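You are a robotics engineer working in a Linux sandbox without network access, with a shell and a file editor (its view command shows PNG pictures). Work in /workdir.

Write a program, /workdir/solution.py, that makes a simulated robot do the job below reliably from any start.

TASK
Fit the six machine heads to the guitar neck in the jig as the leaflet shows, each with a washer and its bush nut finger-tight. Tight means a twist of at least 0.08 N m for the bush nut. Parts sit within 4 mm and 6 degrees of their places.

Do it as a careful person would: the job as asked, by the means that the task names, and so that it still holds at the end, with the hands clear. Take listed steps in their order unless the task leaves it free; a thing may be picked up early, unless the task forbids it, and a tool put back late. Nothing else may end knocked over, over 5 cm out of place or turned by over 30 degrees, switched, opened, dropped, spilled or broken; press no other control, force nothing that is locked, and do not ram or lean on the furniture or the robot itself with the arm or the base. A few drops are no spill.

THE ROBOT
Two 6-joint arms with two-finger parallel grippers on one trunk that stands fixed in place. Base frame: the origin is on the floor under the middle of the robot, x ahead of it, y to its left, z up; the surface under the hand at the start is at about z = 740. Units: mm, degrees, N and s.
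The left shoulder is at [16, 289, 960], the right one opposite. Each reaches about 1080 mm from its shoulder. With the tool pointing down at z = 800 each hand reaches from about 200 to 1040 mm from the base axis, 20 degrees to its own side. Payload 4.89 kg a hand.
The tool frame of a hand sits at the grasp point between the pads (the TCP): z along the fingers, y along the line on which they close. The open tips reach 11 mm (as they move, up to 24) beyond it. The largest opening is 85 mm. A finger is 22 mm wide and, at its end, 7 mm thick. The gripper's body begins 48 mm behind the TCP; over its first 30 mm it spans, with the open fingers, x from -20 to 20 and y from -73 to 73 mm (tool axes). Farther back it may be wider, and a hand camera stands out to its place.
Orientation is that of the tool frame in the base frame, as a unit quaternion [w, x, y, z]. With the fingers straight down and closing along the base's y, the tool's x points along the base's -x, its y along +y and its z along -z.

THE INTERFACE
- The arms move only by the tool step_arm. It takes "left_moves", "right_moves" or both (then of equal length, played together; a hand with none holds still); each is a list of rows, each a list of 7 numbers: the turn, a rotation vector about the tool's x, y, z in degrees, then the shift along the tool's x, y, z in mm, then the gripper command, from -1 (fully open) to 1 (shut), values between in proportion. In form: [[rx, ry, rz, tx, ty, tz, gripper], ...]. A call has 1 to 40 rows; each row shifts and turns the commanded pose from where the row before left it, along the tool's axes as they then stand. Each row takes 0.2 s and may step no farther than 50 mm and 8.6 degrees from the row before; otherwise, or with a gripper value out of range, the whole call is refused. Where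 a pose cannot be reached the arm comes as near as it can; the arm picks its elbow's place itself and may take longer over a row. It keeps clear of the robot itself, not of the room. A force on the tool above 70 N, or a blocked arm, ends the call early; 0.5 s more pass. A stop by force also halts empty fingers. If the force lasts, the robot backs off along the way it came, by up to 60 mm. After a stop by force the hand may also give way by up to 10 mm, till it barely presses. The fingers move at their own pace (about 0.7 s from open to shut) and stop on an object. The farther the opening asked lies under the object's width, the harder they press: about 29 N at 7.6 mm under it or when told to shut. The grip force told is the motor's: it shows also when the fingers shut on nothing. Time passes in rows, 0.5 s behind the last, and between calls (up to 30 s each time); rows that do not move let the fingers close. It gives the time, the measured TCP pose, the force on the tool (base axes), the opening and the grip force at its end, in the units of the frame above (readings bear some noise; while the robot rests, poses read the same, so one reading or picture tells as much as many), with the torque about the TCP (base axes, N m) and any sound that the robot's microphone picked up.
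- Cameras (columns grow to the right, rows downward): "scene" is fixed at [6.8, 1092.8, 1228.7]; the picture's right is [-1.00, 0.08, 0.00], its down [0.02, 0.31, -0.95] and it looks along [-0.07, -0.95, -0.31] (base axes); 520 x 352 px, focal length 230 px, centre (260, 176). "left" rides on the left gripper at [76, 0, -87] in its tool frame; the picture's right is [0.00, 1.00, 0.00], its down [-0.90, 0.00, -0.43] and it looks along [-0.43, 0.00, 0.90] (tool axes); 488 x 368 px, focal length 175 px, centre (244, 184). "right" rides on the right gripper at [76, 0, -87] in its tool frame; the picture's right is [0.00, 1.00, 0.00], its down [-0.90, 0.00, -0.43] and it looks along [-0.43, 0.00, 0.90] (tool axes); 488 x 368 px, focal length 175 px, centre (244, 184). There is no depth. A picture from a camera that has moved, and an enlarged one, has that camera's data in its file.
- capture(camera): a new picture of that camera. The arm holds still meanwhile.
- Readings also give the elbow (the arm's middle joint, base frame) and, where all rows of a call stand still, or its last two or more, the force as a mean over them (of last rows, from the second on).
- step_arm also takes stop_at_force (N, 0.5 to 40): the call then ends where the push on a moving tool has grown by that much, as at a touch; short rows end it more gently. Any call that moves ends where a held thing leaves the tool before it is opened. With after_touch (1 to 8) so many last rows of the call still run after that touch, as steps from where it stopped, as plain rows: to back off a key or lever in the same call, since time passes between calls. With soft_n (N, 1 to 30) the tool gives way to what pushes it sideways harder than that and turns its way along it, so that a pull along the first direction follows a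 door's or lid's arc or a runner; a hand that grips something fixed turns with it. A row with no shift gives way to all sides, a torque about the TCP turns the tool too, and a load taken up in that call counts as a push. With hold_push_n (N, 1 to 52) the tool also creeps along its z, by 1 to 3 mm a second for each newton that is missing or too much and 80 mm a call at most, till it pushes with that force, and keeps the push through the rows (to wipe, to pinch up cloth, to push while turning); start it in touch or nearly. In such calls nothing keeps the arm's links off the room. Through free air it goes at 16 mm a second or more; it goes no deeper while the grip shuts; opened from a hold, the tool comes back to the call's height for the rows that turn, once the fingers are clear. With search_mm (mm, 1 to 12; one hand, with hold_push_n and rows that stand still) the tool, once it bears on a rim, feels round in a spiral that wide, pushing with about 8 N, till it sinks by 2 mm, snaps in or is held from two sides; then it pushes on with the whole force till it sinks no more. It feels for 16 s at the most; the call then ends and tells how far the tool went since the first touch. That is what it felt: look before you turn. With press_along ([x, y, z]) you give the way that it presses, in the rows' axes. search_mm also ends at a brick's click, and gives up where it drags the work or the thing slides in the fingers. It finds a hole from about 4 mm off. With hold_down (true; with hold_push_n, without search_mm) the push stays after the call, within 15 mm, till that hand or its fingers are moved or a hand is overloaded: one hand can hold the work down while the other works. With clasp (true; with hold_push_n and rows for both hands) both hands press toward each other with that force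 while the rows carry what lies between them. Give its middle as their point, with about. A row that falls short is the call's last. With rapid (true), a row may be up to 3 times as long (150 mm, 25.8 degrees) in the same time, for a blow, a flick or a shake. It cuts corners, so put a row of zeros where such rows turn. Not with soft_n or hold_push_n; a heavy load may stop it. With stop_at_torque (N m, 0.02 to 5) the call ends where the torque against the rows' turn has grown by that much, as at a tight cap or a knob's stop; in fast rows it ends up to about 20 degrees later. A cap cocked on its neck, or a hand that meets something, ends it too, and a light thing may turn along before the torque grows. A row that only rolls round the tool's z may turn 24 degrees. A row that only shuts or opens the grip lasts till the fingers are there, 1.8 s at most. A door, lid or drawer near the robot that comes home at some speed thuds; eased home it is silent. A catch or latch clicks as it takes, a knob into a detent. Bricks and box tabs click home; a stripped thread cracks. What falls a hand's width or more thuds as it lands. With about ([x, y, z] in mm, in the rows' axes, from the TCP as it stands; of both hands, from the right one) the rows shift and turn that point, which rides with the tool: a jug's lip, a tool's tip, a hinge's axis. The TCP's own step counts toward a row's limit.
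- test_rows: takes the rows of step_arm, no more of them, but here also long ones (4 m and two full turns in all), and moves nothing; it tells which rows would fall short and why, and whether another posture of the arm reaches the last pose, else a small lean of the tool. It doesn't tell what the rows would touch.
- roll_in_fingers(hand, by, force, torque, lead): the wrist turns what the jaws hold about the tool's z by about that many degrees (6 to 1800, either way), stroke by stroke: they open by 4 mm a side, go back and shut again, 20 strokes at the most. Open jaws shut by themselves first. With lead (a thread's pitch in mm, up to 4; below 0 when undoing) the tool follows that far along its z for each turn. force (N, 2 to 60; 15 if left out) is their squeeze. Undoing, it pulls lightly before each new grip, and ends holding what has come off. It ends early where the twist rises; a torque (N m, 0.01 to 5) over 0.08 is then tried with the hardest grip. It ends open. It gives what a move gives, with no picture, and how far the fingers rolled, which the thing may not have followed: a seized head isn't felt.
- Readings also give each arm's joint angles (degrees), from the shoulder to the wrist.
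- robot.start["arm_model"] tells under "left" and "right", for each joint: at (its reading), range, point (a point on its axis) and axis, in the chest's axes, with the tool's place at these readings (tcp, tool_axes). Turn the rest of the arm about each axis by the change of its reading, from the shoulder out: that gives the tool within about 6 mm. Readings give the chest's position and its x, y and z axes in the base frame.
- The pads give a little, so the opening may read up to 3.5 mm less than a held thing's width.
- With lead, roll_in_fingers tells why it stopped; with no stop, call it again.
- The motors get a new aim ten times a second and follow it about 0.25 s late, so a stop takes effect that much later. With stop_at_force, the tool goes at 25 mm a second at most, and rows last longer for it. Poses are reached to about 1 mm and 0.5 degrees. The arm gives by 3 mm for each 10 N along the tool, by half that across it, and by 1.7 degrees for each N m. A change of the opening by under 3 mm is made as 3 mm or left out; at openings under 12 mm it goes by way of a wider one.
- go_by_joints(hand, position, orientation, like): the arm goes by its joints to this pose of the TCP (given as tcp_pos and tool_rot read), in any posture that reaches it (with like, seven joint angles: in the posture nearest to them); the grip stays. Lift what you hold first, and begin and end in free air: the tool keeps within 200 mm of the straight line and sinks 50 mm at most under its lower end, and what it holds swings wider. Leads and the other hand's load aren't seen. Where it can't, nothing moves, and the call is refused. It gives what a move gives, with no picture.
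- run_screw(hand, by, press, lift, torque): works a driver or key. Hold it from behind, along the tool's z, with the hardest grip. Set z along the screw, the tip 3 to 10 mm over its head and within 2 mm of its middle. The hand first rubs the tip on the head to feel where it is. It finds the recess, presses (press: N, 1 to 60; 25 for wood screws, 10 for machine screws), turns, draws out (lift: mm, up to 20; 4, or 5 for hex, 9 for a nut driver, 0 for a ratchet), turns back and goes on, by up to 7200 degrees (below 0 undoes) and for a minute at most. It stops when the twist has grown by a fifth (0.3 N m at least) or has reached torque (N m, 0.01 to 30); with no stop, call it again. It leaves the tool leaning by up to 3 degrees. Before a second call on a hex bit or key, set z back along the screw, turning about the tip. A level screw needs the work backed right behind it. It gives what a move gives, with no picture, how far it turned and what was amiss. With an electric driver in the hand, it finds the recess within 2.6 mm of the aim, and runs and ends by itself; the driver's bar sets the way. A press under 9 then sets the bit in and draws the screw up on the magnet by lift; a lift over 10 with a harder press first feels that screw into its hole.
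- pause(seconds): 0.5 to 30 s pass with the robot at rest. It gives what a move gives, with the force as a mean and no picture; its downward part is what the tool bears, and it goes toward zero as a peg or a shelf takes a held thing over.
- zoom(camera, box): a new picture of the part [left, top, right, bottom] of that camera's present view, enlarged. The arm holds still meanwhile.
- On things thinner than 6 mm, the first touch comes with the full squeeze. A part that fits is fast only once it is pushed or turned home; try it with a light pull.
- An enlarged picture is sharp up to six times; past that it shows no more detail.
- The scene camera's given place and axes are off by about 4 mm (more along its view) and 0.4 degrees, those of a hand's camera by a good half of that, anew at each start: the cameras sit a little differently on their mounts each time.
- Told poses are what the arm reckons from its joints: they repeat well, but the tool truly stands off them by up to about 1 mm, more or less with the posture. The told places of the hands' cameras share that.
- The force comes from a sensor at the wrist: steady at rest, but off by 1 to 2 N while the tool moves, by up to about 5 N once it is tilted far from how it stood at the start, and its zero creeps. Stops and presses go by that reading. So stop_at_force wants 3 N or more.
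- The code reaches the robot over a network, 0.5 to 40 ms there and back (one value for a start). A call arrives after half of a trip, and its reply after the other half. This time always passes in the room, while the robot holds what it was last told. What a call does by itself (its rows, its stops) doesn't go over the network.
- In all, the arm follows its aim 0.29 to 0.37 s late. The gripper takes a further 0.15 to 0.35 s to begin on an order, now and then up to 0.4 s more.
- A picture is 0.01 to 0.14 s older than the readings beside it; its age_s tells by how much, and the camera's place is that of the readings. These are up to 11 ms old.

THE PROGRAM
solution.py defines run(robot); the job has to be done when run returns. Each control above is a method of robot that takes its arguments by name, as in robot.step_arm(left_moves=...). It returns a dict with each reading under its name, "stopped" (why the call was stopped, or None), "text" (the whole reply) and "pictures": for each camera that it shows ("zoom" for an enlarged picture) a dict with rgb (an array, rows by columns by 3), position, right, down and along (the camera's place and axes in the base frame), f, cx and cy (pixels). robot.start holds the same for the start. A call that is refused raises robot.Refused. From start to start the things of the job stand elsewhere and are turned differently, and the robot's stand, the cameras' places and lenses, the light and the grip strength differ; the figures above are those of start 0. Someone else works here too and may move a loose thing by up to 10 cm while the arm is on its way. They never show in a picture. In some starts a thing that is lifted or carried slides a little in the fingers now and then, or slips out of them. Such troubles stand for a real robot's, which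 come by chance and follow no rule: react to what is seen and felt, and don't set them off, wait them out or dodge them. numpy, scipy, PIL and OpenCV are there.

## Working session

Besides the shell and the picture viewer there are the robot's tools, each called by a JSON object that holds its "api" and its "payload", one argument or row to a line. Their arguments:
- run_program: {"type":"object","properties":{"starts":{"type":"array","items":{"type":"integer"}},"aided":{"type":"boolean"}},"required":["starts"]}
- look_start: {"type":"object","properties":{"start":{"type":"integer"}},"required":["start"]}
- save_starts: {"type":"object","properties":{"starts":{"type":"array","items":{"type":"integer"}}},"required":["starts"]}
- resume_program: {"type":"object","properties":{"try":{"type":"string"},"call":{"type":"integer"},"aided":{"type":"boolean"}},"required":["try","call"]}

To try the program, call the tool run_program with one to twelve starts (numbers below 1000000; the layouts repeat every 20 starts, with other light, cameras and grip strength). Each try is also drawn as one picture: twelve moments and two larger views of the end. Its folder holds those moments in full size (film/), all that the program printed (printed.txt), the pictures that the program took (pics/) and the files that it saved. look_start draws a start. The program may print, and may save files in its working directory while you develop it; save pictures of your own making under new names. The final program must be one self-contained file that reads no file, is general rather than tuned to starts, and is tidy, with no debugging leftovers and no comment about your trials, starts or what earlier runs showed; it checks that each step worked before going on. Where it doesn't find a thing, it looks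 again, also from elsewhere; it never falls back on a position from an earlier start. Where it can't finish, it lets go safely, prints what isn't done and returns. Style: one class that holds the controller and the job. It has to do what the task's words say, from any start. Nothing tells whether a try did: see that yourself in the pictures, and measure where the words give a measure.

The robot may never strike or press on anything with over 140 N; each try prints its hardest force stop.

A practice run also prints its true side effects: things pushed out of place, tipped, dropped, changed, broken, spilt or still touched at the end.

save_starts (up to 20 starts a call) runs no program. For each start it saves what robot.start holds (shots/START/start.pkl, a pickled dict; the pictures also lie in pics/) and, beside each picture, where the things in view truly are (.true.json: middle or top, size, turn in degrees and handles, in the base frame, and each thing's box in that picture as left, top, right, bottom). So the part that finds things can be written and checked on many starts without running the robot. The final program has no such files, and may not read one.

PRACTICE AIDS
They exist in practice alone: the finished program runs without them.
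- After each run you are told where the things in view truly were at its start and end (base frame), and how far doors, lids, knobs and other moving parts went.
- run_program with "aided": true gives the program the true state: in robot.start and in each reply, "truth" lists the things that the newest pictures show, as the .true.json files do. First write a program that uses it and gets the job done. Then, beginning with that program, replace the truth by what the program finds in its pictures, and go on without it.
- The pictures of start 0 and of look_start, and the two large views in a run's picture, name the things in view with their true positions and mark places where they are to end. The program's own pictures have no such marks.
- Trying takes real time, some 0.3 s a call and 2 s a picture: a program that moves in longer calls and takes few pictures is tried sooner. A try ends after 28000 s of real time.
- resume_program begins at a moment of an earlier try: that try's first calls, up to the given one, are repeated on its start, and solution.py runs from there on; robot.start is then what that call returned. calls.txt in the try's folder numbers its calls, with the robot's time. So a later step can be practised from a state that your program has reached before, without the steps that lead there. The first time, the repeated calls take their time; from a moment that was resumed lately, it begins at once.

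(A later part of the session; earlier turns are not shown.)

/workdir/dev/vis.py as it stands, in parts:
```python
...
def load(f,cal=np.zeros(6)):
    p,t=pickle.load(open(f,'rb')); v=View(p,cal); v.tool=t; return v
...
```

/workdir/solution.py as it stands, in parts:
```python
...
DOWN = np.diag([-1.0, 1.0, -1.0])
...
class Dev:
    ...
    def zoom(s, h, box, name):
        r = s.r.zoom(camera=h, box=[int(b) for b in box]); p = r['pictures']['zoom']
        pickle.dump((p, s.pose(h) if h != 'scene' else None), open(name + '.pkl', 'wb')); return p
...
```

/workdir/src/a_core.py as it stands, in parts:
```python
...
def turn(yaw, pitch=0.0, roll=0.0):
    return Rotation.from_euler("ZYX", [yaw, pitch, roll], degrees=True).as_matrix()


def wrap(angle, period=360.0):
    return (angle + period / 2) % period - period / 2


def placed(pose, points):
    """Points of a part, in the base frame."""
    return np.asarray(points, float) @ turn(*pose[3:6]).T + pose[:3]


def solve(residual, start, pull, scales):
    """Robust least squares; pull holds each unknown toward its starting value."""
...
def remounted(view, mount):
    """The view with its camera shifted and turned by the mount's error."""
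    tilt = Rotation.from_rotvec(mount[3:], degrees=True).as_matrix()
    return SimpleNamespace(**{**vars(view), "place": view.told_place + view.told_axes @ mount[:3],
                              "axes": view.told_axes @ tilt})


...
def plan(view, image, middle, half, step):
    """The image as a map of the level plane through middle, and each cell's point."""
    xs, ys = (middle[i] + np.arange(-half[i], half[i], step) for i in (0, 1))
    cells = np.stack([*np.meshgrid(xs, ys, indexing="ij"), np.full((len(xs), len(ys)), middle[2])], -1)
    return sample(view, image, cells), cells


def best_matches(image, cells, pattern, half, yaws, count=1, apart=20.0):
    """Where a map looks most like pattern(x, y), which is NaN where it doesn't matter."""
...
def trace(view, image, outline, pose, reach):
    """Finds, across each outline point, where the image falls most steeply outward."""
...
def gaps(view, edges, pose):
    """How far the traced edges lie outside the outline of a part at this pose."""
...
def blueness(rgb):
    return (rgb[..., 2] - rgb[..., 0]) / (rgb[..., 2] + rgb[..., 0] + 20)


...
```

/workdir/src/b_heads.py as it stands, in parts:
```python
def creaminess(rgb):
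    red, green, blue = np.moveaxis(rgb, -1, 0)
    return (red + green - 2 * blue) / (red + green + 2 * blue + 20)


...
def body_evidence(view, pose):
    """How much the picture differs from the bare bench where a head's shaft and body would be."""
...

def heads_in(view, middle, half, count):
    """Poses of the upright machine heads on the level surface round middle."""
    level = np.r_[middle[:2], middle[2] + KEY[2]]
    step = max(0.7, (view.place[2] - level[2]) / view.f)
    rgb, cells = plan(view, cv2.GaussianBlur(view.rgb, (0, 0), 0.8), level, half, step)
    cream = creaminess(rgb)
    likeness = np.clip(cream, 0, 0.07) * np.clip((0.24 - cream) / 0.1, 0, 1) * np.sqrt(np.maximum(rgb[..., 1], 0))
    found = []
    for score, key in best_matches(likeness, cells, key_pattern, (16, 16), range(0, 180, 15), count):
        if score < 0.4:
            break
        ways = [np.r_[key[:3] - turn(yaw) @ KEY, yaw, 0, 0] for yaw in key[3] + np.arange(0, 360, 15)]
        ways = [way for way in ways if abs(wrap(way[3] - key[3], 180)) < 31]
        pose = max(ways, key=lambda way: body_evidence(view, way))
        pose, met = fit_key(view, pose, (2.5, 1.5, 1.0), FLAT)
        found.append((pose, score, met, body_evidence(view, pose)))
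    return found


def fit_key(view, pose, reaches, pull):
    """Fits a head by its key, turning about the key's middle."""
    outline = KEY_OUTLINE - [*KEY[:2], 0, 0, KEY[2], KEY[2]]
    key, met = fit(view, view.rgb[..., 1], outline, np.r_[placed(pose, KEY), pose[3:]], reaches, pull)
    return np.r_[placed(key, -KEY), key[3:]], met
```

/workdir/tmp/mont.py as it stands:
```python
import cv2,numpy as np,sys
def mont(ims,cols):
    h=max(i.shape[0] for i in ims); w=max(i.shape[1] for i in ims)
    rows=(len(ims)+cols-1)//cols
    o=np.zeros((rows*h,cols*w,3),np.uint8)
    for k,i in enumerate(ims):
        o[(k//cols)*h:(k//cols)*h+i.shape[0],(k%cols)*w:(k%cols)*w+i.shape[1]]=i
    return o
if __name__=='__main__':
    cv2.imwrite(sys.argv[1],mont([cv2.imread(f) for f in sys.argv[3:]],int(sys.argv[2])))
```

```bash
cd /workdir; python3 - <<'E'
s=open('src/b_heads.py').read()
a=s.index('def heads_in'); b=s.index('def fit_key')
s=s[:a]+'''def heads_in(view, middle, half, count):
    """Poses of the upright machine heads on the level surface round middle."""
    level = np.r_[middle[:2], middle[2] + KEY[2]]
    step = max(0.7, (view.place[2] - level[2]) / view.f)
    rgb, cells = plan(view, cv2.GaussianBlur(view.rgb, (0, 0), 0.8), level, half, step)
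    cream = creaminess(rgb)
    likeness = np.clip(cream, 0, 0.07) * np.clip((0.24 - cream) / 0.1, 0, 1) * np.sqrt(np.maximum(rgb[..., 1], 0))
    found = []
    for score, key in best_matches(likeness, cells, key_pattern, (16, 16), range(0, 180, 15), count):
        if score < 0.5:
            break
        pose, met = fit_key(view, np.r_[key[:3] - turn(key[3]) @ KEY, key[3:]], (2.5, 1.5, 1.0), FLAT)
        other = np.r_[placed(pose, KEY * [2, 2, 0]), pose[3] + 180, 0, 0]
        pose = max(pose, other, key=lambda way: body_evidence(view, way))
        pose, met = fit_key(view, pose, (1.0,), FLAT)
        NOTE("key", pose[:4], score, met, body_evidence(view, pose))
        if met > 0.8 and body_evidence(view, pose) > 0.06:
            found.append(pose)
    return found


'''+s[b:]
open('src/b_heads.py','w').write(s)
E
cat > src/n_class.py <<'E'


class MachineHeadFitter:
    """The right hand does the work; the left one lends its camera while the neck goes down."""

    def __init__(self, robot):
        self.robot = robot
        self.reply = robot.start
        self.opening = {"left": OPENING, "right": OPENING}
        self.mount = {"left": np.zeros(6), "right": np.zeros(6)}
        self.balance = {"left": np.ones(3), "right": np.ones(3)}
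        self.jig = None
        self.loose_heads = []

    # Moving. Places are those of the fingertips; yaw 0 has the camera on the robot's side.

    def tool(self, hand="right"):
        w, x, y, z = self.reply[hand + "_tool_rot"]
        axes = Rotation.from_quat([x, y, z, w]).as_matrix()
        return np.array(self.reply[hand + "_tcp_pos"]) + TIP * axes[:, 2], axes

    def yaw(self, hand="right"):
        axes = self.tool(hand)[1]
        return float(np.degrees(np.arctan2(-axes[0, 1], axes[1, 1])))

    def width(self, hand="right"):
        return self.reply[hand + "_gripper_width"]

    @staticmethod
    def heading(tip, hand="right"):
        """The yaw at which the wrist is in the middle of its range."""
        side = 1 if hand == "left" else -1
        x, y = tip[0] - 60, tip[1] - 420 * side
        return np.degrees(np.arctan2(y, x) + side * np.arcsin(min(1.0, 127 / np.hypot(x, y))))

    def reachable_yaw(self, tip, yaw):
        heading = self.heading(tip)
        return heading + np.clip(wrap(yaw - heading), -162, 162)

    def step(self, rows, hand="right", **options):
        """Plays rows of [turn, shift] with the present opening. True if nothing stopped them."""
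        grip = 1 - 2 * self.opening[hand] / OPENING
        for i in range(0, len(rows), 40):
            moves = [[*map(float, row), grip] for row in rows[i:i + 40]]
            self.reply = self.robot.step_arm(**{hand + "_moves": moves}, **options)
            if self.reply["stopped"]:
                return False
        return True

    def move(self, *stations, hand="right", pace=40.0, rest=2, **options):
        """Goes through stations (tip, yaw) with the fingers straight down."""
        tip, axes = self.tool(hand)
        yaw = self.heading(tip, hand) + wrap(self.yaw(hand) - self.heading(tip, hand))
        tcp, rows = tip - TIP * axes[:, 2], []
        for goal, goal_yaw in stations:
            goal = np.asarray(goal, float)
            goal_yaw = self.heading(goal, hand) + wrap(goal_yaw - self.heading(goal, hand))
            count = int(np.ceil(max(np.linalg.norm(goal - tip) / pace, abs(goal_yaw - yaw) / (pace / 5), 1e-3)))
            shares = (np.r_[np.arange(count) + 0.5, count] / count) if count > 1 else [1.0]
            for share in shares:
                next_axes = turn(yaw + share * (goal_yaw - yaw)) @ DOWN
                next_tcp = tip + share * (goal - tip) - TIP * next_axes[:, 2]
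                rows.append([*Rotation.from_matrix(axes.T @ next_axes).as_rotvec(degrees=True),
                             *(axes.T @ (next_tcp - tcp))])
                tcp, axes = next_tcp, next_axes
            tip, yaw = goal, goal_yaw
        return self.step(rows + [[0] * 6] * rest, hand, **options)

    def travel(self, tip, yaw, over, hand="right", **options):
        """Goes up to the height over, across, and down to tip."""
        here = self.tool(hand)[0]
        stations = [(np.r_[here[:2], over], self.yaw(hand))] if here[2] < over - 2 else []
        if tip[2] < over - 2:
            stations.append((np.r_[tip[:2], over], yaw))
        return self.move(*stations, (tip, yaw), hand=hand, **options)

    def shift(self, by, pace=20.0, rest=0, **options):
        """A straight move, given in the base frame, that leaves the hand's turn alone."""
        count = max(1, int(np.ceil(np.linalg.norm(by) / pace)))
        row = [0, 0, 0, *(self.tool()[1].T @ np.asarray(by, float) / count)]
        return self.step([row] * count + [[0] * 6] * rest, **options)

    def align(self, point, goal, within=0.25, tries=5):
        """Nudges the hand until a point that rides with it (tool axes, from the tips) is at goal."""
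        for _ in range(tries):
            tip, axes = self.tool()
            miss = goal - tip - axes @ point
            NOTE("align", miss)
            if np.linalg.norm(miss[:2]) < within and abs(miss[2]) < 1.0:
                return
            self.shift(miss * (1.0 if np.linalg.norm(miss) > 1.5 else 0.7))

    def press(self, depth, force, pace=1.5):
        """Goes down until the push has grown by force. True if it did so within depth."""
        return not self.shift([0, 0, -depth], pace, stop_at_force=force)

    def grip(self, opening):
        self.opening["right"] = opening
        self.step([[0] * 6])

    def in_hand(self, point):
        tip, axes = self.tool()
        return axes.T @ (point - tip)

    # Seeing.

    def view_of(self, picture, hand):
        u, _, vt = np.linalg.svd(np.column_stack([picture[name] for name in ("right", "down", "along")]))
        axes = u @ vt
        place = np.array(self.reply[hand + "_tcp_pos"]) + axes @ CAMERA_AXES.T @ CAMERA_PLACE
        view = SimpleNamespace(rgb=(picture["rgb"] * self.balance[hand]).astype(np.float32), f=picture["f"],
                               centre=np.array([picture["cx"], picture["cy"]]) - 0.5,
                               told_place=place, told_axes=axes)
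        return remounted(view, self.mount[hand])

    def look(self, point=None, span=None, hand="right"):
        """A picture from a hand's camera, enlarged to about span mm round point if that is given."""
        if point is None:
            self.reply = self.robot.capture(camera=hand)
            return self.view_of(self.reply["pictures"][hand], hand)
        tip, axes = self.tool(hand)
        f, size = self.lens[hand]
        q = (axes.T @ (point[:3] - tip) + [0, 0, TIP] - CAMERA_PLACE) @ CAMERA_AXES - self.mount[hand][:3]
        half = size / 2 * np.clip(span * f / q[2] / size[0], 1 / 6, 1)
        middle = np.clip(f * q[:2] / q[2] + size / 2, half, size - half)
        self.reply = self.robot.zoom(camera=hand, box=[int(round(a)) for a in (*(middle - half), *(middle + half))])
        return self.view_of(self.reply["pictures"]["zoom"], hand)

    def look_down(self, point, height, span, yaw=0.0, hand="right", over=None):
        """Brings the camera straight over point, with the fingertips at height, and looks."""
        tip = np.r_[point[:2], height] + turn(yaw) @ [CAMERA_PLACE[0], 0, 0]
        self.travel(tip, yaw, self.clear if over is None else over, hand)
        return self.look(point, span, hand)

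    # The jig.

    def find_jig(self):
        """Finds the nests from high up and takes the bench's grey as the camera's neutral."""
        self.move(((430, 520, 990), 0), hand="left", rest=0)
        for spot in ((640, 20), (640, -250), (560, 200)):
            self.move(((*spot, 1010), 0))
            view = self.look()
            blue, cells = plan(view, blueness(view.rgb), (spot[0] - 20, spot[1], BENCH + JIG_HEIGHT), (220, 350), 2.0)
            score, jig = best_matches(blue, cells, nests_pattern, (65, 80), range(-20, 21, 5))[0]
            NOTE("jig", score, jig)
            if score > 0.48:
                bench = plan(view, view.rgb, placed(jig, (-115, -250, -JIG_HEIGHT)), (45, 200), 3.0)[0]
                grey = np.nanmedian(bench.reshape(-1, 3), axis=0)
                self.balance["right"] = grey.mean() / grey
                self.jig = fit(view, blueness(view.rgb), NESTS, jig, (4, 3, 2), FLAT)[0]
                return
        raise RuntimeError("the jig was not found")

    def trace_nests(self, view, outline=NESTS):
        blue = blueness(cv2.GaussianBlur(view.rgb, (0, 0), 0.6))
        flat, cells = plan(view, blue, self.jig[:3] + [0, 0, 1], (75, 90), 1.0)
        guess = best_matches(flat, cells, nests_pattern, (60, 75), [self.jig[3]])[0][1]
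        pose, met = fit(view, blue, outline, guess, (4, 4, 3, 2, 1), (0, 0, 0, 0, 3, 3))
        NOTE("nests", pose, met)
        return trace(view, blue, outline, pose, 0.8), pose, met

    def calibrate(self):
        """Feels the jig's height, then gets the camera's mount and the jig's pose from several sides."""
        self.opening["right"] = 14.0
        self.travel(placed(self.jig, (0, -130, 8)), 0, self.clear)
        if not self.press(16, 4):
            raise RuntimeError("the jig's top was not felt")
        self.jig[2] = self.tool()[0][2]
        self.opening["right"] = OPENING
        shots = []
        for yaw, offset, height in ((0, (-45, -40), 45), (0, (0, 55), 60), (70, (0, 0), 45),
                                    (170, (0, 45), 60), (170, (35, -40), 45)):
            spot = placed(self.jig, (*offset, 0))
            tip = np.r_[spot[:2], self.jig[2] + height] + turn(yaw) @ [CAMERA_PLACE[0], 0, 0]
            self.travel(tip, yaw, self.jig[2] + 45, rest=3)
            view = self.look(self.jig, 175)
            edges, _, met = self.trace_nests(view)
            if met > 0.6:
                shots.append((view, edges))
        if len(shots) < 4:
            raise RuntimeError("the nests were not seen well enough")

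        def residual(x):
            return np.concatenate([gaps(remounted(view, x[:6]), edges, x[6:]) for view, edges in shots])

        x = solve(residual, np.r_[np.zeros(6), self.jig], [0.2] * 3 + [3] * 3 + list(FLAT), (30, 10, 3, 1, 0.5, 0.4))
        NOTE("mount", x, np.median(np.abs(residual(x))))
        if np.median(np.abs(residual(x))) > 0.4:
            raise RuntimeError("the views of the nests disagree")
        self.mount["right"], self.jig = x[:6], x[6:]

    @property
    def bench(self):
        return self.jig[2] - JIG_HEIGHT

    @property
    def clear(self):
        """A height at which empty fingertips pass over everything in the work area."""
        return self.jig[2] + 52

    def nest(self, index):
        """A head's pose in its nest: the key points outward."""
        return np.r_[placed(self.jig, GRID[index]), self.jig[3] + (180 if GRID[index, 0] > 0 else 0), 0, 0]

    # Step 2 of the leaflet: the machine heads.

    def survey_heads(self, wanted):
        """Looks along the bench until so many loose heads are seen."""
        self.opening["right"] = OPENING
        self.loose_heads = []
        for x, y in ((-130, -260), (-130, -520), (-90, 60), (40, -260)):
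            spot = placed(self.jig, (x, y, -JIG_HEIGHT))
            view = self.look_down(spot, spot[2] + 150, 520)
            for head in heads_in(view, spot, (190, 270), 14):
                in_nests = np.all(np.abs(head[:2] - self.jig[:2]) < (32, 50))
                if not in_nests and all(np.linalg.norm(head[:2] - other[:2]) > 20 for other in self.loose_heads):
                    self.loose_heads.append(head)
            if len(self.loose_heads) >= wanted:
                return

    def pick_head(self, head):
        """Takes a head by its post, key toward the camera. Its pose as gripped, or None."""
        self.opening["right"] = 24.0
        for _ in range(3):
            yaw = self.reachable_yaw(head, head[3])
            self.travel(head[:3] + [0, 0, HEAD_HEIGHT + 14], yaw, self.clear)
            view = self.look(placed(head, KEY / 2), 105)
            seen = heads_in(view, placed(head, KEY * [1, 1, 0]), (35, 35), 2)
            if not seen:
                return None
            before, head = head, min(seen, key=lambda pose: np.linalg.norm(pose[:2] - head[:2]))
            if np.linalg.norm(head[:2] - before[:2]) < 6 and abs(wrap(head[3] - before[3])) < 15:
                break
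        else:
            return None
        above = self.tool()[0][2]
        self.move((np.r_[head[:2], above - 8], yaw), (head[:3] + [0, 0, 18], yaw), pace=12, rest=0)
        self.align(np.zeros(3), head[:3] + [0, 0, 18], within=0.8)
        self.grip(0.0)
        NOTE("gripped head", head, self.width(), self.reply["right_ft_force"])
        if not 2.0 < self.width() < 7.5:
            self.grip(24.0)
            return None
        tip, axes = self.tool()
        head[:3] -= axes[:, 1] * (axes[:, 1] @ (head[:3] - tip))
        return head

    def seat_head(self, head, index):
        nest = self.nest(index)
        foot, twist = self.in_hand(head[:3]), wrap(head[3] - self.yaw())
        self.travel(nest[:3] + [0, 0, foot[2] + 7], nest[3] - twist, self.jig[2] + HEAD_HEIGHT + 8 + foot[2])
        NOTE("carried", self.reply["stopped"], self.width())
        tip, axes = self.tool()
        guess = np.r_[tip + axes @ foot, self.yaw() + twist, 0, 0]
        view = self.look(placed(guess, KEY / 2 + [0, 0, 6]), 75)
        head, met = fit_key(view, guess, (3, 1.5, 0.8), FLAT)
        NOTE("in hand", head - guess, met)
        foot = self.in_hand(head[:3])
        foot[1] = 0.0
        key = placed(head, KEY) - (tip + axes @ foot)
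        twist = wrap(np.degrees(np.arctan2(key[1], key[0]) - np.arctan2(KEY[1], KEY[0])) - self.yaw())
        NOTE("foot", foot, "twist", twist, wrap(head[3] - self.yaw()))
        self.move((nest[:3] + [0, 0, 4] - axes @ foot, nest[3] - twist), rest=0)
        self.align(foot, nest[:3] + [0, 0, 4])
        self.press(8, 9, 1.0)
        tip, axes = self.tool()
        NOTE("seated", tip + axes @ foot - nest[:3], wrap(self.yaw() + twist - nest[3]), self.reply["right_ft_force"])
        self.grip(20.0)
        self.shift([0, 0, self.clear - tip[2]], rest=2)
        view = self.look(placed(nest, KEY / 2 + [0, 0, 6]), 90)
        seen, met = fit_key(view, nest, (3, 1.5, 0.8), FLAT)
        NOTE("check", seen - nest, met)
        return True

    def fit_heads(self):
        empty = list(range(6))
        for _ in range(14):
            if not empty:
                return
            if not self.loose_heads:
                self.survey_heads(len(empty))
                if not self.loose_heads:
                    break
            head = self.pick_head(self.loose_heads.pop(0))
            if head is None:
                continue
            yaw = self.heading(head) + wrap(self.yaw() - self.heading(head))
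            index = min(empty, key=lambda i: abs(self.nest(i)[3] - yaw))
            if self.seat_head(head, index):
                empty.remove(index)
        if empty:
            raise RuntimeError(f"{len(empty)} machine heads are not in their nests")
E
python3 - <<'E'
s=open('/workdir/src/n_class.py').read()
s=s.replace("""        self.jig = None
""","""        self.lens = {hand: (picture["f"], np.array(picture["rgb"].shape[1::-1], float))
                     for hand, picture in robot.start["pictures"].items()}
        self.jig = None
""")
open('/workdir/src/n_class.py','w').write(s)
E
cat > dev/hook.py <<'E'


import pickle, time, sys
np.set_printoptions(precision=2, suppress=True, linewidth=200)
_J = [None]
def NOTE(*a):
    j = _J[0]
    print('[%s #%s]' % ((j.reply['time'], j.calls) if j else ('', '')), *[round(float(x), 3) if isinstance(x, (float, np.floating)) else x for x in a])

class Spy:
    def __init__(s, r, job): s._r = r; s._j = job
    def __getattr__(s, n):
        a = getattr(s._r, n)
        if n in ('start', 'Refused'): return a
        def f(**k):
            out = a(**k); s._j.calls += 1
            if out.get('stopped') and 'as much as was asked' not in out['stopped']: print('   STOP', n, out['stopped'])
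            extra = [l for l in out['text'].split('\n') if not l.startswith(('time', 'left_', 'right_', 'chest', 'right joints', 'left joints', 'stopped'))]
            if extra and n not in ('zoom', 'capture'): print('   TEXT', n, ' | '.join(extra))
            return out
        return f

class Dev(MachineHeadFitter):
    def __init__(s, robot, state=None):
        s.calls = 0
        if 'right' not in robot.start.get('pictures', {}):
            robot.start['pictures'] = {h: dict(f=175.1, rgb=np.zeros((368, 488, 3))) for h in ('left', 'right')}
        super().__init__(Spy(robot, s)); _J[0] = s
        if state: s.__dict__.update(pickle.load(open(state, 'rb')))
    def view_of(s, picture, hand):
        v = super().view_of(picture, hand)
        who = sys._getframe(2).f_code.co_name
        if who == 'look_down': who = sys._getframe(3).f_code.co_name
        d = dict(vars(v)); d['rgb'] = cv2.imencode('.png', picture['rgb'])[1]; d['balance'] = s.balance[hand]; d['tool'] = s.tool('right'); d['jig'] = s.jig
        pickle.dump(d, open('v%03d_%s.pkl' % (s.calls, who), 'wb'))
        return v
    def save(s, name):
        NOTE('STATE', name)
        pickle.dump({k: v for k, v in s.__dict__.items() if k not in ('robot', 'reply')}, open('state_%s.pkl' % name, 'wb'))
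E
cat >> dev/off.py <<'E'
def NOTE(*a): pass
def lv(f):
    d=pickle.load(open(f,'rb')); d['rgb']=(cv2.imdecode(d['rgb'],-1)*d['balance']).astype(np.float32); return SimpleNamespace(**d)
def u8(v,name=''):
    im=np.ascontiguousarray(np.clip(v.rgb[...,::-1],0,255).astype(np.uint8)); cv2.putText(im,name,(4,14),0,0.5,(0,255,255),1); return im
E
cat > dev/sheet.py <<'E'
exec(open('/workdir/dev/off.py').read())
out,cols,sc=sys.argv[1],int(sys.argv[2]),float(sys.argv[3])
ims=[]
for f in sys.argv[4:]:
    v=lv(f); v.rgb=cv2.resize(v.rgb,None,fx=sc,fy=sc,interpolation=cv2.INTER_AREA); ims.append(u8(v,f.split('/')[-2][:3]+' '+os.path.basename(f)[:-4]))
cv2.imwrite(out,mont(ims,cols))
E
cat > dev/m1.py <<'E'
def run(robot):
    j = Dev(robot)
    j.find_jig(); j.calibrate(); j.save('cal'); j.fit_heads(); j.save('heads')
E
cat > mk.sh <<'E'
#!/bin/bash
cd /workdir; cat src/[a-x]_*.py dev/hook.py $1 > solution.py; python3 -c "import ast;ast.parse(open('solution.py').read())"; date
E
chmod +x mk.sh; ./mk.sh dev/m1.py
```

```text
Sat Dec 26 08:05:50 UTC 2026
```

{"api": "run_program", "payload": {
  "starts": [0,9],
  "aided": true
}}

```text
start 0: the program crashed; ended at 6 s after 3 calls; force stops 0; side effects: none; picture: runs/007_start0/film.png
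truly, at the start (base frame, mm): guitar neck middle [692.0, -105.0, 779.0], turned -92.0 degrees; machine head middle [386.0, -199.0, 759.0], turned 177.0 degrees; washer middle [392.0, 129.0, 757.0], turned -90.0 degrees; machine head middle [440.0, -165.0, 759.0], turned 153.0 degrees; washer middle [392.0, 87.0, 757.0], turned -90.0 degrees; machine head middle [397.0, -285.0, 759.0], turned -164.0 degrees; washer middle [392.0, 45.0, 757.0], turned -90.0 degrees; machine head middle [409.0, -471.0, 759.0], turned -40.0 degrees; washer middle [392.0, 3.0, 757.0], turned -90.0 degrees; machine head middle [415.0, -347.0, 759.0], turned 95.0 degrees; washer middle [392.0, -39.0, 757.0], turned -90.0 degrees; machine head middle [434.0, -399.0, 759.0], turned 82.0 degrees; washer middle [392.0, -81.0, 757.0], turned -90.0 degrees; bush nut middle [426.0, 129.0, 753.0], turned -90.0 degrees; bush nut middle [426.0, 87.0, 753.0], turned -90.0 degrees; bush nut middle [426.0, 45.0, 753.0], turned -90.0 degrees
truly, at the end (base frame, mm): guitar neck middle [692.0, -105.0, 779.0], turned -92.0 degrees; machine head middle [386.0, -199.0, 759.0], turned 177.0 degrees; washer middle [392.0, 129.0, 757.0], turned -90.0 degrees; machine head middle [440.0, -165.0, 759.0], turned 153.0 degrees; washer middle [392.0, 87.0, 757.0], turned -90.0 degrees; machine head middle [397.0, -285.0, 759.0], turned -164.0 degrees; washer middle [392.0, 45.0, 757.0], turned -90.0 degrees; washer middle [392.0, 3.0, 757.0], turned -90.0 degrees; machine head middle [415.0, -347.0, 759.0], turned 95.0 degrees; washer middle [392.0, -39.0, 757.0], turned -90.0 degrees; washer middle [392.0, -81.0, 757.0], turned -90.0 degrees; bush nut middle [426.0, 129.0, 753.0], turned -90.0 degrees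; bush nut middle [426.0, 87.0, 753.0], turned -90.0 degrees; bush nut middle [426.0, 45.0, 753.0], turned -90.0 degrees; bush nut middle [426.0, 3.0, 753.0], turned -90.0 degrees; bush nut middle [426.0, -39.0, 753.0], turned -90.0 degrees
Traceback (most recent call last):
  File "solution.py", line 589, in run
    j.find_jig(); j.calibrate(); j.save('cal'); j.fit_heads(); j.save('heads')
    ~~~~~~~~~~^^
  File "solution.py", line 397, in find_jig
    view = self.look()
  File "solution.py", line 375, in look
    return self.view_of(self.reply["pictures"][hand], hand)
           ~~~~~~~~~~~~^^^^^^^^^^^^^^^^^^^^^^^^^^^^^^^^^^^^
  File "solution.py", line 578, in view_of
    v = super().view_of(picture, hand)
  File "solution.py", line 365, in view_of
    place = np.array(self.reply[hand + "_tcp_pos"]) + axes @ CAMERA_AXES.T @ CAMERA_PLACE
                     ~~~~~~~~~~^^^^^^^^^^^^^^^^^^^
KeyError: 'right_tcp_pos'

start 9: the program crashed; ended at 5 s after 3 calls; force stops 0; side effects: none; picture: runs/007_start9/film.png
truly, at the start (base frame, mm): guitar neck middle [793.0, -120.0, 779.0], turned -94.0 degrees; machine head middle [508.0, -38.0, 759.0], turned 80.0 degrees; washer middle [493.0, 257.0, 757.0], turned -85.0 degrees; machine head middle [536.0, -199.0, 759.0], turned 107.0 degrees; washer middle [497.0, 215.0, 757.0], turned -85.0 degrees; machine head middle [497.0, -86.0, 759.0], turned 92.0 degrees; washer middle [500.0, 173.0, 757.0], turned -85.0 degrees; machine head middle [525.0, -306.0, 759.0], turned 116.0 degrees; washer middle [504.0, 132.0, 757.0], turned -85.0 degrees; machine head middle [491.0, -254.0, 759.0], turned 89.0 degrees; washer middle [507.0, 90.0, 757.0], turned -85.0 degrees; machine head middle [501.0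, -403.0, 759.0], turned 44.0 degrees; washer middle [510.0, 48.0, 757.0], turned -85.0 degrees; bush nut middle [527.0, 260.0, 753.0], turned -85.0 degrees; bush nut middle [531.0, 218.0, 753.0], turned -85.0 degrees; bush nut middle [534.0, 176.0, 753.0], turned -85.0 degrees
truly, at the end (base frame, mm): guitar neck middle [793.0, -120.0, 779.0], turned -94.0 degrees; machine head middle [508.0, -38.0, 759.0], turned 80.0 degrees; washer middle [493.0, 257.0, 757.0], turned -85.0 degrees; machine head middle [536.0, -199.0, 759.0], turned 107.0 degrees; washer middle [497.0, 215.0, 757.0], turned -85.0 degrees; machine head middle [497.0, -86.0, 759.0], turned 92.0 degrees; washer middle [500.0, 173.0, 757.0], turned -85.0 degrees; machine head middle [525.0, -306.0, 759.0], turned 116.0 degrees; washer middle [504.0, 132.0, 757.0], turned -85.0 degrees; machine head middle [491.0, -254.0, 759.0], turned 89.0 degrees; washer middle [507.0, 90.0, 757.0], turned -85.0 degrees; machine head middle [501.0, -403.0, 759.0], turned 44.0 degrees; washer middle [510.0, 48.0, 757.0], turned -85.0 degrees; bush nut middle [527.0, 260.0, 753.0], turned -85.0 degrees; bush nut middle [531.0, 218.0, 753.0], turned -85.0 degrees; bush nut middle [534.0, 176.0, 753.0], turned -85.0 degrees
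Traceback (most recent call last):
  File "solution.py", line 589, in run
    j.find_jig(); j.calibrate(); j.save('cal'); j.fit_heads(); j.save('heads')
    ~~~~~~~~~~^^
  File "solution.py", line 397, in find_jig
    view = self.look()
  File "solution.py", line 375, in look
    return self.view_of(self.reply["pictures"][hand], hand)
           ~~~~~~~~~~~~^^^^^^^^^^^^^^^^^^^^^^^^^^^^^^^^^^^^
  File "solution.py", line 578, in view_of
    v = super().view_of(picture, hand)
  File "solution.py", line 365, in view_of
    place = np.array(self.reply[hand + "_tcp_pos"]) + axes @ CAMERA_AXES.T @ CAMERA_PLACE
                     ~~~~~~~~~~^^^^^^^^^^^^^^^^^^^
KeyError: 'right_tcp_pos'
```

```bash
cd /workdir; ls; cat mk.sh; cat src/a_core.py
```

```text
dev
mk.sh
pics
runs
shots
solution.py
src
start0
tmp
#!/bin/bash
cd /workdir; cat src/[a-x]_*.py dev/hook.py $1 > solution.py; python3 -c "import ast;ast.parse(open('solution.py').read())"; date
"""Fits six machine heads to a guitar neck in its jig, in the leaflet's order:
heads into the nests, the neck over their posts, the washers, the bush nuts.

Lengths are mm and angles degrees. A part's pose is [x, y, z, yaw, pitch, roll].
"""
from types import SimpleNamespace

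import cv2
import numpy as np
from scipy import ndimage
from scipy.spatial.transform import Rotation

# The hand.
DOWN = np.diag([-1.0, 1.0, -1.0])
CAMERA_PLACE = np.array([75.7, 0.0, -86.3])
CAMERA_AXES = np.array([[0.0, -0.9028, -0.43], [1.0, 0.0, 0.0], [0.0, -0.43, 0.9028]])
TIP = 24.4                  # the nearly shut fingertips, beyond the TCP
OPENING = 85.0

# The jig, from the middle of its nests; the neck's holes lie on the same grid.
BENCH = 740.0
JIG_HEIGHT = 12.0
GRID = np.array([[x, y, 0.0] for x in (26.0, -26.0) for y in (43.0, 0.0, -43.0)])

# A machine head, from the foot of its post's axis.
HEAD_HEIGHT = 38.0
KEY = np.array([-30.0, 6.0, 5.5])


def turn(yaw, pitch=0.0, roll=0.0):
    return Rotation.from_euler("ZYX", [yaw, pitch, roll], degrees=True).as_matrix()


def wrap(angle, period=360.0):
    return (angle + period / 2) % period - period / 2


def placed(pose, points):
    """Points of a part, in the base frame."""
    return np.asarray(points, float) @ turn(*pose[3:6]).T + pose[:3]


def solve(residual, start, pull, scales):
    """Robust least squares; pull holds each unknown toward its starting value."""
    x = np.array(start, float)
    hold = np.asarray(pull, float) ** 2 + 1e-6
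    for scale in scales:
        r = residual(x)
        slope = np.column_stack([(residual(x + 1e-3 * e) - r) / 1e-3 for e in np.eye(len(x))])
        weighted = slope.T / (1 + (r / scale) ** 2) ** 2
        x -= np.linalg.solve(weighted @ slope + np.diag(hold), weighted @ r + hold * (x - start))
    return x


# Pictures. A view has rgb, its camera's place and axes, f and the principal point.

def remounted(view, mount):
    """The view with its camera shifted and turned by the mount's error."""
    tilt = Rotation.from_rotvec(mount[3:], degrees=True).as_matrix()
    return SimpleNamespace(**{**vars(view), "place": view.told_place + view.told_axes @ mount[:3],
                              "axes": view.told_axes @ tilt})


def project(view, points):
    q = (np.asarray(points, float) - view.place) @ view.axes
    return view.f * q[..., :2] / np.maximum(q[..., 2:], 1.0) + view.centre


def rays(view, pixels):
    q = (pixels - view.centre) / view.f
    return np.column_stack([q, np.ones(len(q))]) @ view.axes.T


def sample(view, image, points):
    """The image's values where it shows these points; NaN beyond its border."""
    uv = project(view, points).astype(np.float32)
    if uv.ndim == 2:
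        return sample(view, image, np.asarray(points)[None])[0]
    return cv2.remap(image, uv[..., 0], uv[..., 1], cv2.INTER_LINEAR, borderValue=[np.nan] * 4)


def plan(view, image, middle, half, step):
    """The image as a map of the level plane through middle, and each cell's point."""
    xs, ys = (middle[i] + np.arange(-half[i], half[i], step) for i in (0, 1))
    cells = np.stack([*np.meshgrid(xs, ys, indexing="ij"), np.full((len(xs), len(ys)), middle[2])], -1)
    return sample(view, image, cells), cells


def best_matches(image, cells, pattern, half, yaws, count=1, apart=20.0):
    """Where a map looks most like pattern(x, y), which is NaN where it doesn't matter."""
    step = cells[1, 0, 0] - cells[0, 0, 0]
    known = np.isfinite(image)
    if not known.any():
        return []
    image = np.where(known, image, np.median(image[known])).astype(np.float32)
    top, top_yaw = np.full(image.shape, -1.0), np.zeros(image.shape)
    n = np.ceil(np.array(half) / step).astype(int)
    gx, gy = np.mgrid[-n[0]:n[0] + 1, -n[1]:n[1] + 1] * step
    floor = (0.15 * image.std()) ** 2
    for yaw in yaws:
        c, s = np.cos(np.radians(yaw)), np.sin(np.radians(yaw))
        shape = pattern(c * gx + s * gy, c * gy - s * gx)
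        used = np.isfinite(shape)
        shape = np.where(used, (shape - np.nanmean(shape)) / np.nanstd(shape), 0.0)
        mean, square, cross = (cv2.filter2D(a, -1, (k / used.sum()).astype(np.float32))
                               for a, k in ((image, used), (image ** 2, used), (image, shape)))
        score = cross / np.sqrt(np.maximum(square - mean ** 2, 0) + floor + 1e-12)
        top_yaw[score > top] = yaw
        top = np.maximum(top, score)
    top[~known] = -1
    found = []
    for _ in range(count):
        at = np.unravel_index(top.argmax(), top.shape)
        found.append((top[at], np.r_[cells[at], top_yaw[at], 0.0, 0.0]))
        top[np.linalg.norm(cells - cells[at], axis=-1) < apart] = -1
    return found


# Outlines. A row is [x, y, outward x, outward y, z if that side faces the camera, z if not].

def circle(radius, heights=(0.0, 0.0), count=48, at=(0.0, 0.0), hollow=False):
    a = np.linspace(0, 2 * np.pi, count, endpoint=False)
    out = np.column_stack([np.cos(a), np.sin(a)])
    return np.column_stack([radius * out + at[:2], -out if hollow else out, np.tile(heights, (count, 1))])


def rectangle(half, heights, at=(0.0, 0.0), hollow=False, count=8):
    rows = []
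    for nx, ny in ((1, 0), (-1, 0), (0, 1), (0, -1)):
        for t in np.linspace(-0.8, 0.8, count):
            sign = -1 if hollow else 1
            rows.append([at[0] + half[0] * (nx or t), at[1] + half[1] * (ny or t), sign * nx, sign * ny, *heights])
    return np.array(rows)


def oval(half, power, at, count=72):
    a = np.linspace(0, 2 * np.pi, count, endpoint=False)
    way = np.column_stack([np.cos(a), np.sin(a)])
    points = way / (np.abs(way / half) ** power).sum(1, keepdims=True) ** (1 / power)
    out = np.sign(points) * np.abs(points / half) ** (power - 1) / half
    out /= np.linalg.norm(out, axis=1, keepdims=True)
    return np.column_stack([points + at[:2], out, np.full((count, 2), at[2])])


def trace(view, image, outline, pose, reach):
    """Finds, across each outline point, where the image falls most steeply outward."""
    eye = (view.place - pose[:3]) @ turn(*pose[3:])
    facing = ((eye[:2] - outline[:, :2]) * outline[:, 2:4]).sum(1) > 0
    points = np.column_stack([outline[:, :2], np.where(facing, outline[:, 4], outline[:, 5])])
    normals = np.column_stack([outline[:, 2:4], np.zeros(len(outline))])
    step = np.linalg.norm(eye) / view.f / 2
    n = int(reach / step) + 3
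    offsets = np.arange(-n, n + 1) * step
    profile = sample(view, image, placed(pose, points[:, None] + offsets[:, None] * normals[:, None]))
    fall = np.nan_to_num(-ndimage.gaussian_filter1d(profile, 1.6, axis=1, order=1, mode="nearest"))
    peak = fall[:, 1:-1].argmax(1) + 1
    before, most, after = (fall[np.arange(len(fall)), peak + i] for i in (-1, 0, 1))
    good = (most >= before) & (most >= after) & (most > max(1e-9, 0.2 * np.percentile(most, 75)))
    shift = offsets[peak] + step * 0.5 * (before - after) / np.minimum(before - 2 * most + after, -1e-12)
    pixels = project(view, placed(pose, points + shift[:, None] * normals))
    return points[good], normals[good], pixels[good]


def gaps(view, edges, pose):
    """How far the traced edges lie outside the outline of a part at this pose."""
    points, normals, pixels = edges
    axes = turn(*pose[3:6])
    eye, way = (view.place - pose[:3]) @ axes, rays(view, pixels) @ axes
    hits = eye + way * ((points[:, 2] - eye[2]) / way[:, 2])[:, None]
    return ((hits - points) * normals).sum(1)


def fit(view, image, outline, pose, reaches, pull):
    """The pose that lays the outline on the picture's edges, and the share of it that is met."""
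    first, pose = np.array(pose, float), np.array(pose, float)
    for reach in reaches:
        edges = trace(view, image, outline, pose, reach)
        if len(edges[0]) < 8:
            return first, 0.0
        pose = solve(lambda p: gaps(view, edges, p), pose, pull, (reach, reach / 2, reach / 4))
    slack = max(0.3, 0.8 * np.linalg.norm(view.place - pose[:3]) / view.f)
    return pose, np.sum(np.abs(gaps(view, edges, pose)) < slack) / len(outline)


def blueness(rgb):
    return (rgb[..., 2] - rgb[..., 0]) / (rgb[..., 2] + rgb[..., 0] + 20)


def nests_pattern(x, y):
    x, y = np.abs(np.abs(x) - 26), np.abs(y - 43 * np.clip(np.round(y / 43), -1, 1))
    edge = np.maximum(x - 14.4, y - 16.4)
    return np.where(edge < 8, (edge < 0) & (edge > -4), np.nan)


NEST_RIMS = np.vstack([rectangle((14.4, 16.4), (0, 2), at) for at in GRID])
NESTS = np.vstack([NEST_RIMS] + [rectangle((10.4, 12.4), (0, 1), at, hollow=True) for at in GRID])
KEY_OUTLINE = oval((6.6, 9.05), 3.0, KEY)
KEY_OUTLINE = KEY_OUTLINE[(KEY_OUTLINE[:, 2] < 0) | (np.abs(KEY_OUTLINE[:, 1] - KEY[1]) > 3)]
FIXED = 1e3
LEVEL = (0, 0, 0.05, 0, FIXED, FIXED)
FLAT = (0, 0, FIXED, 0, FIXED, FIXED)
```

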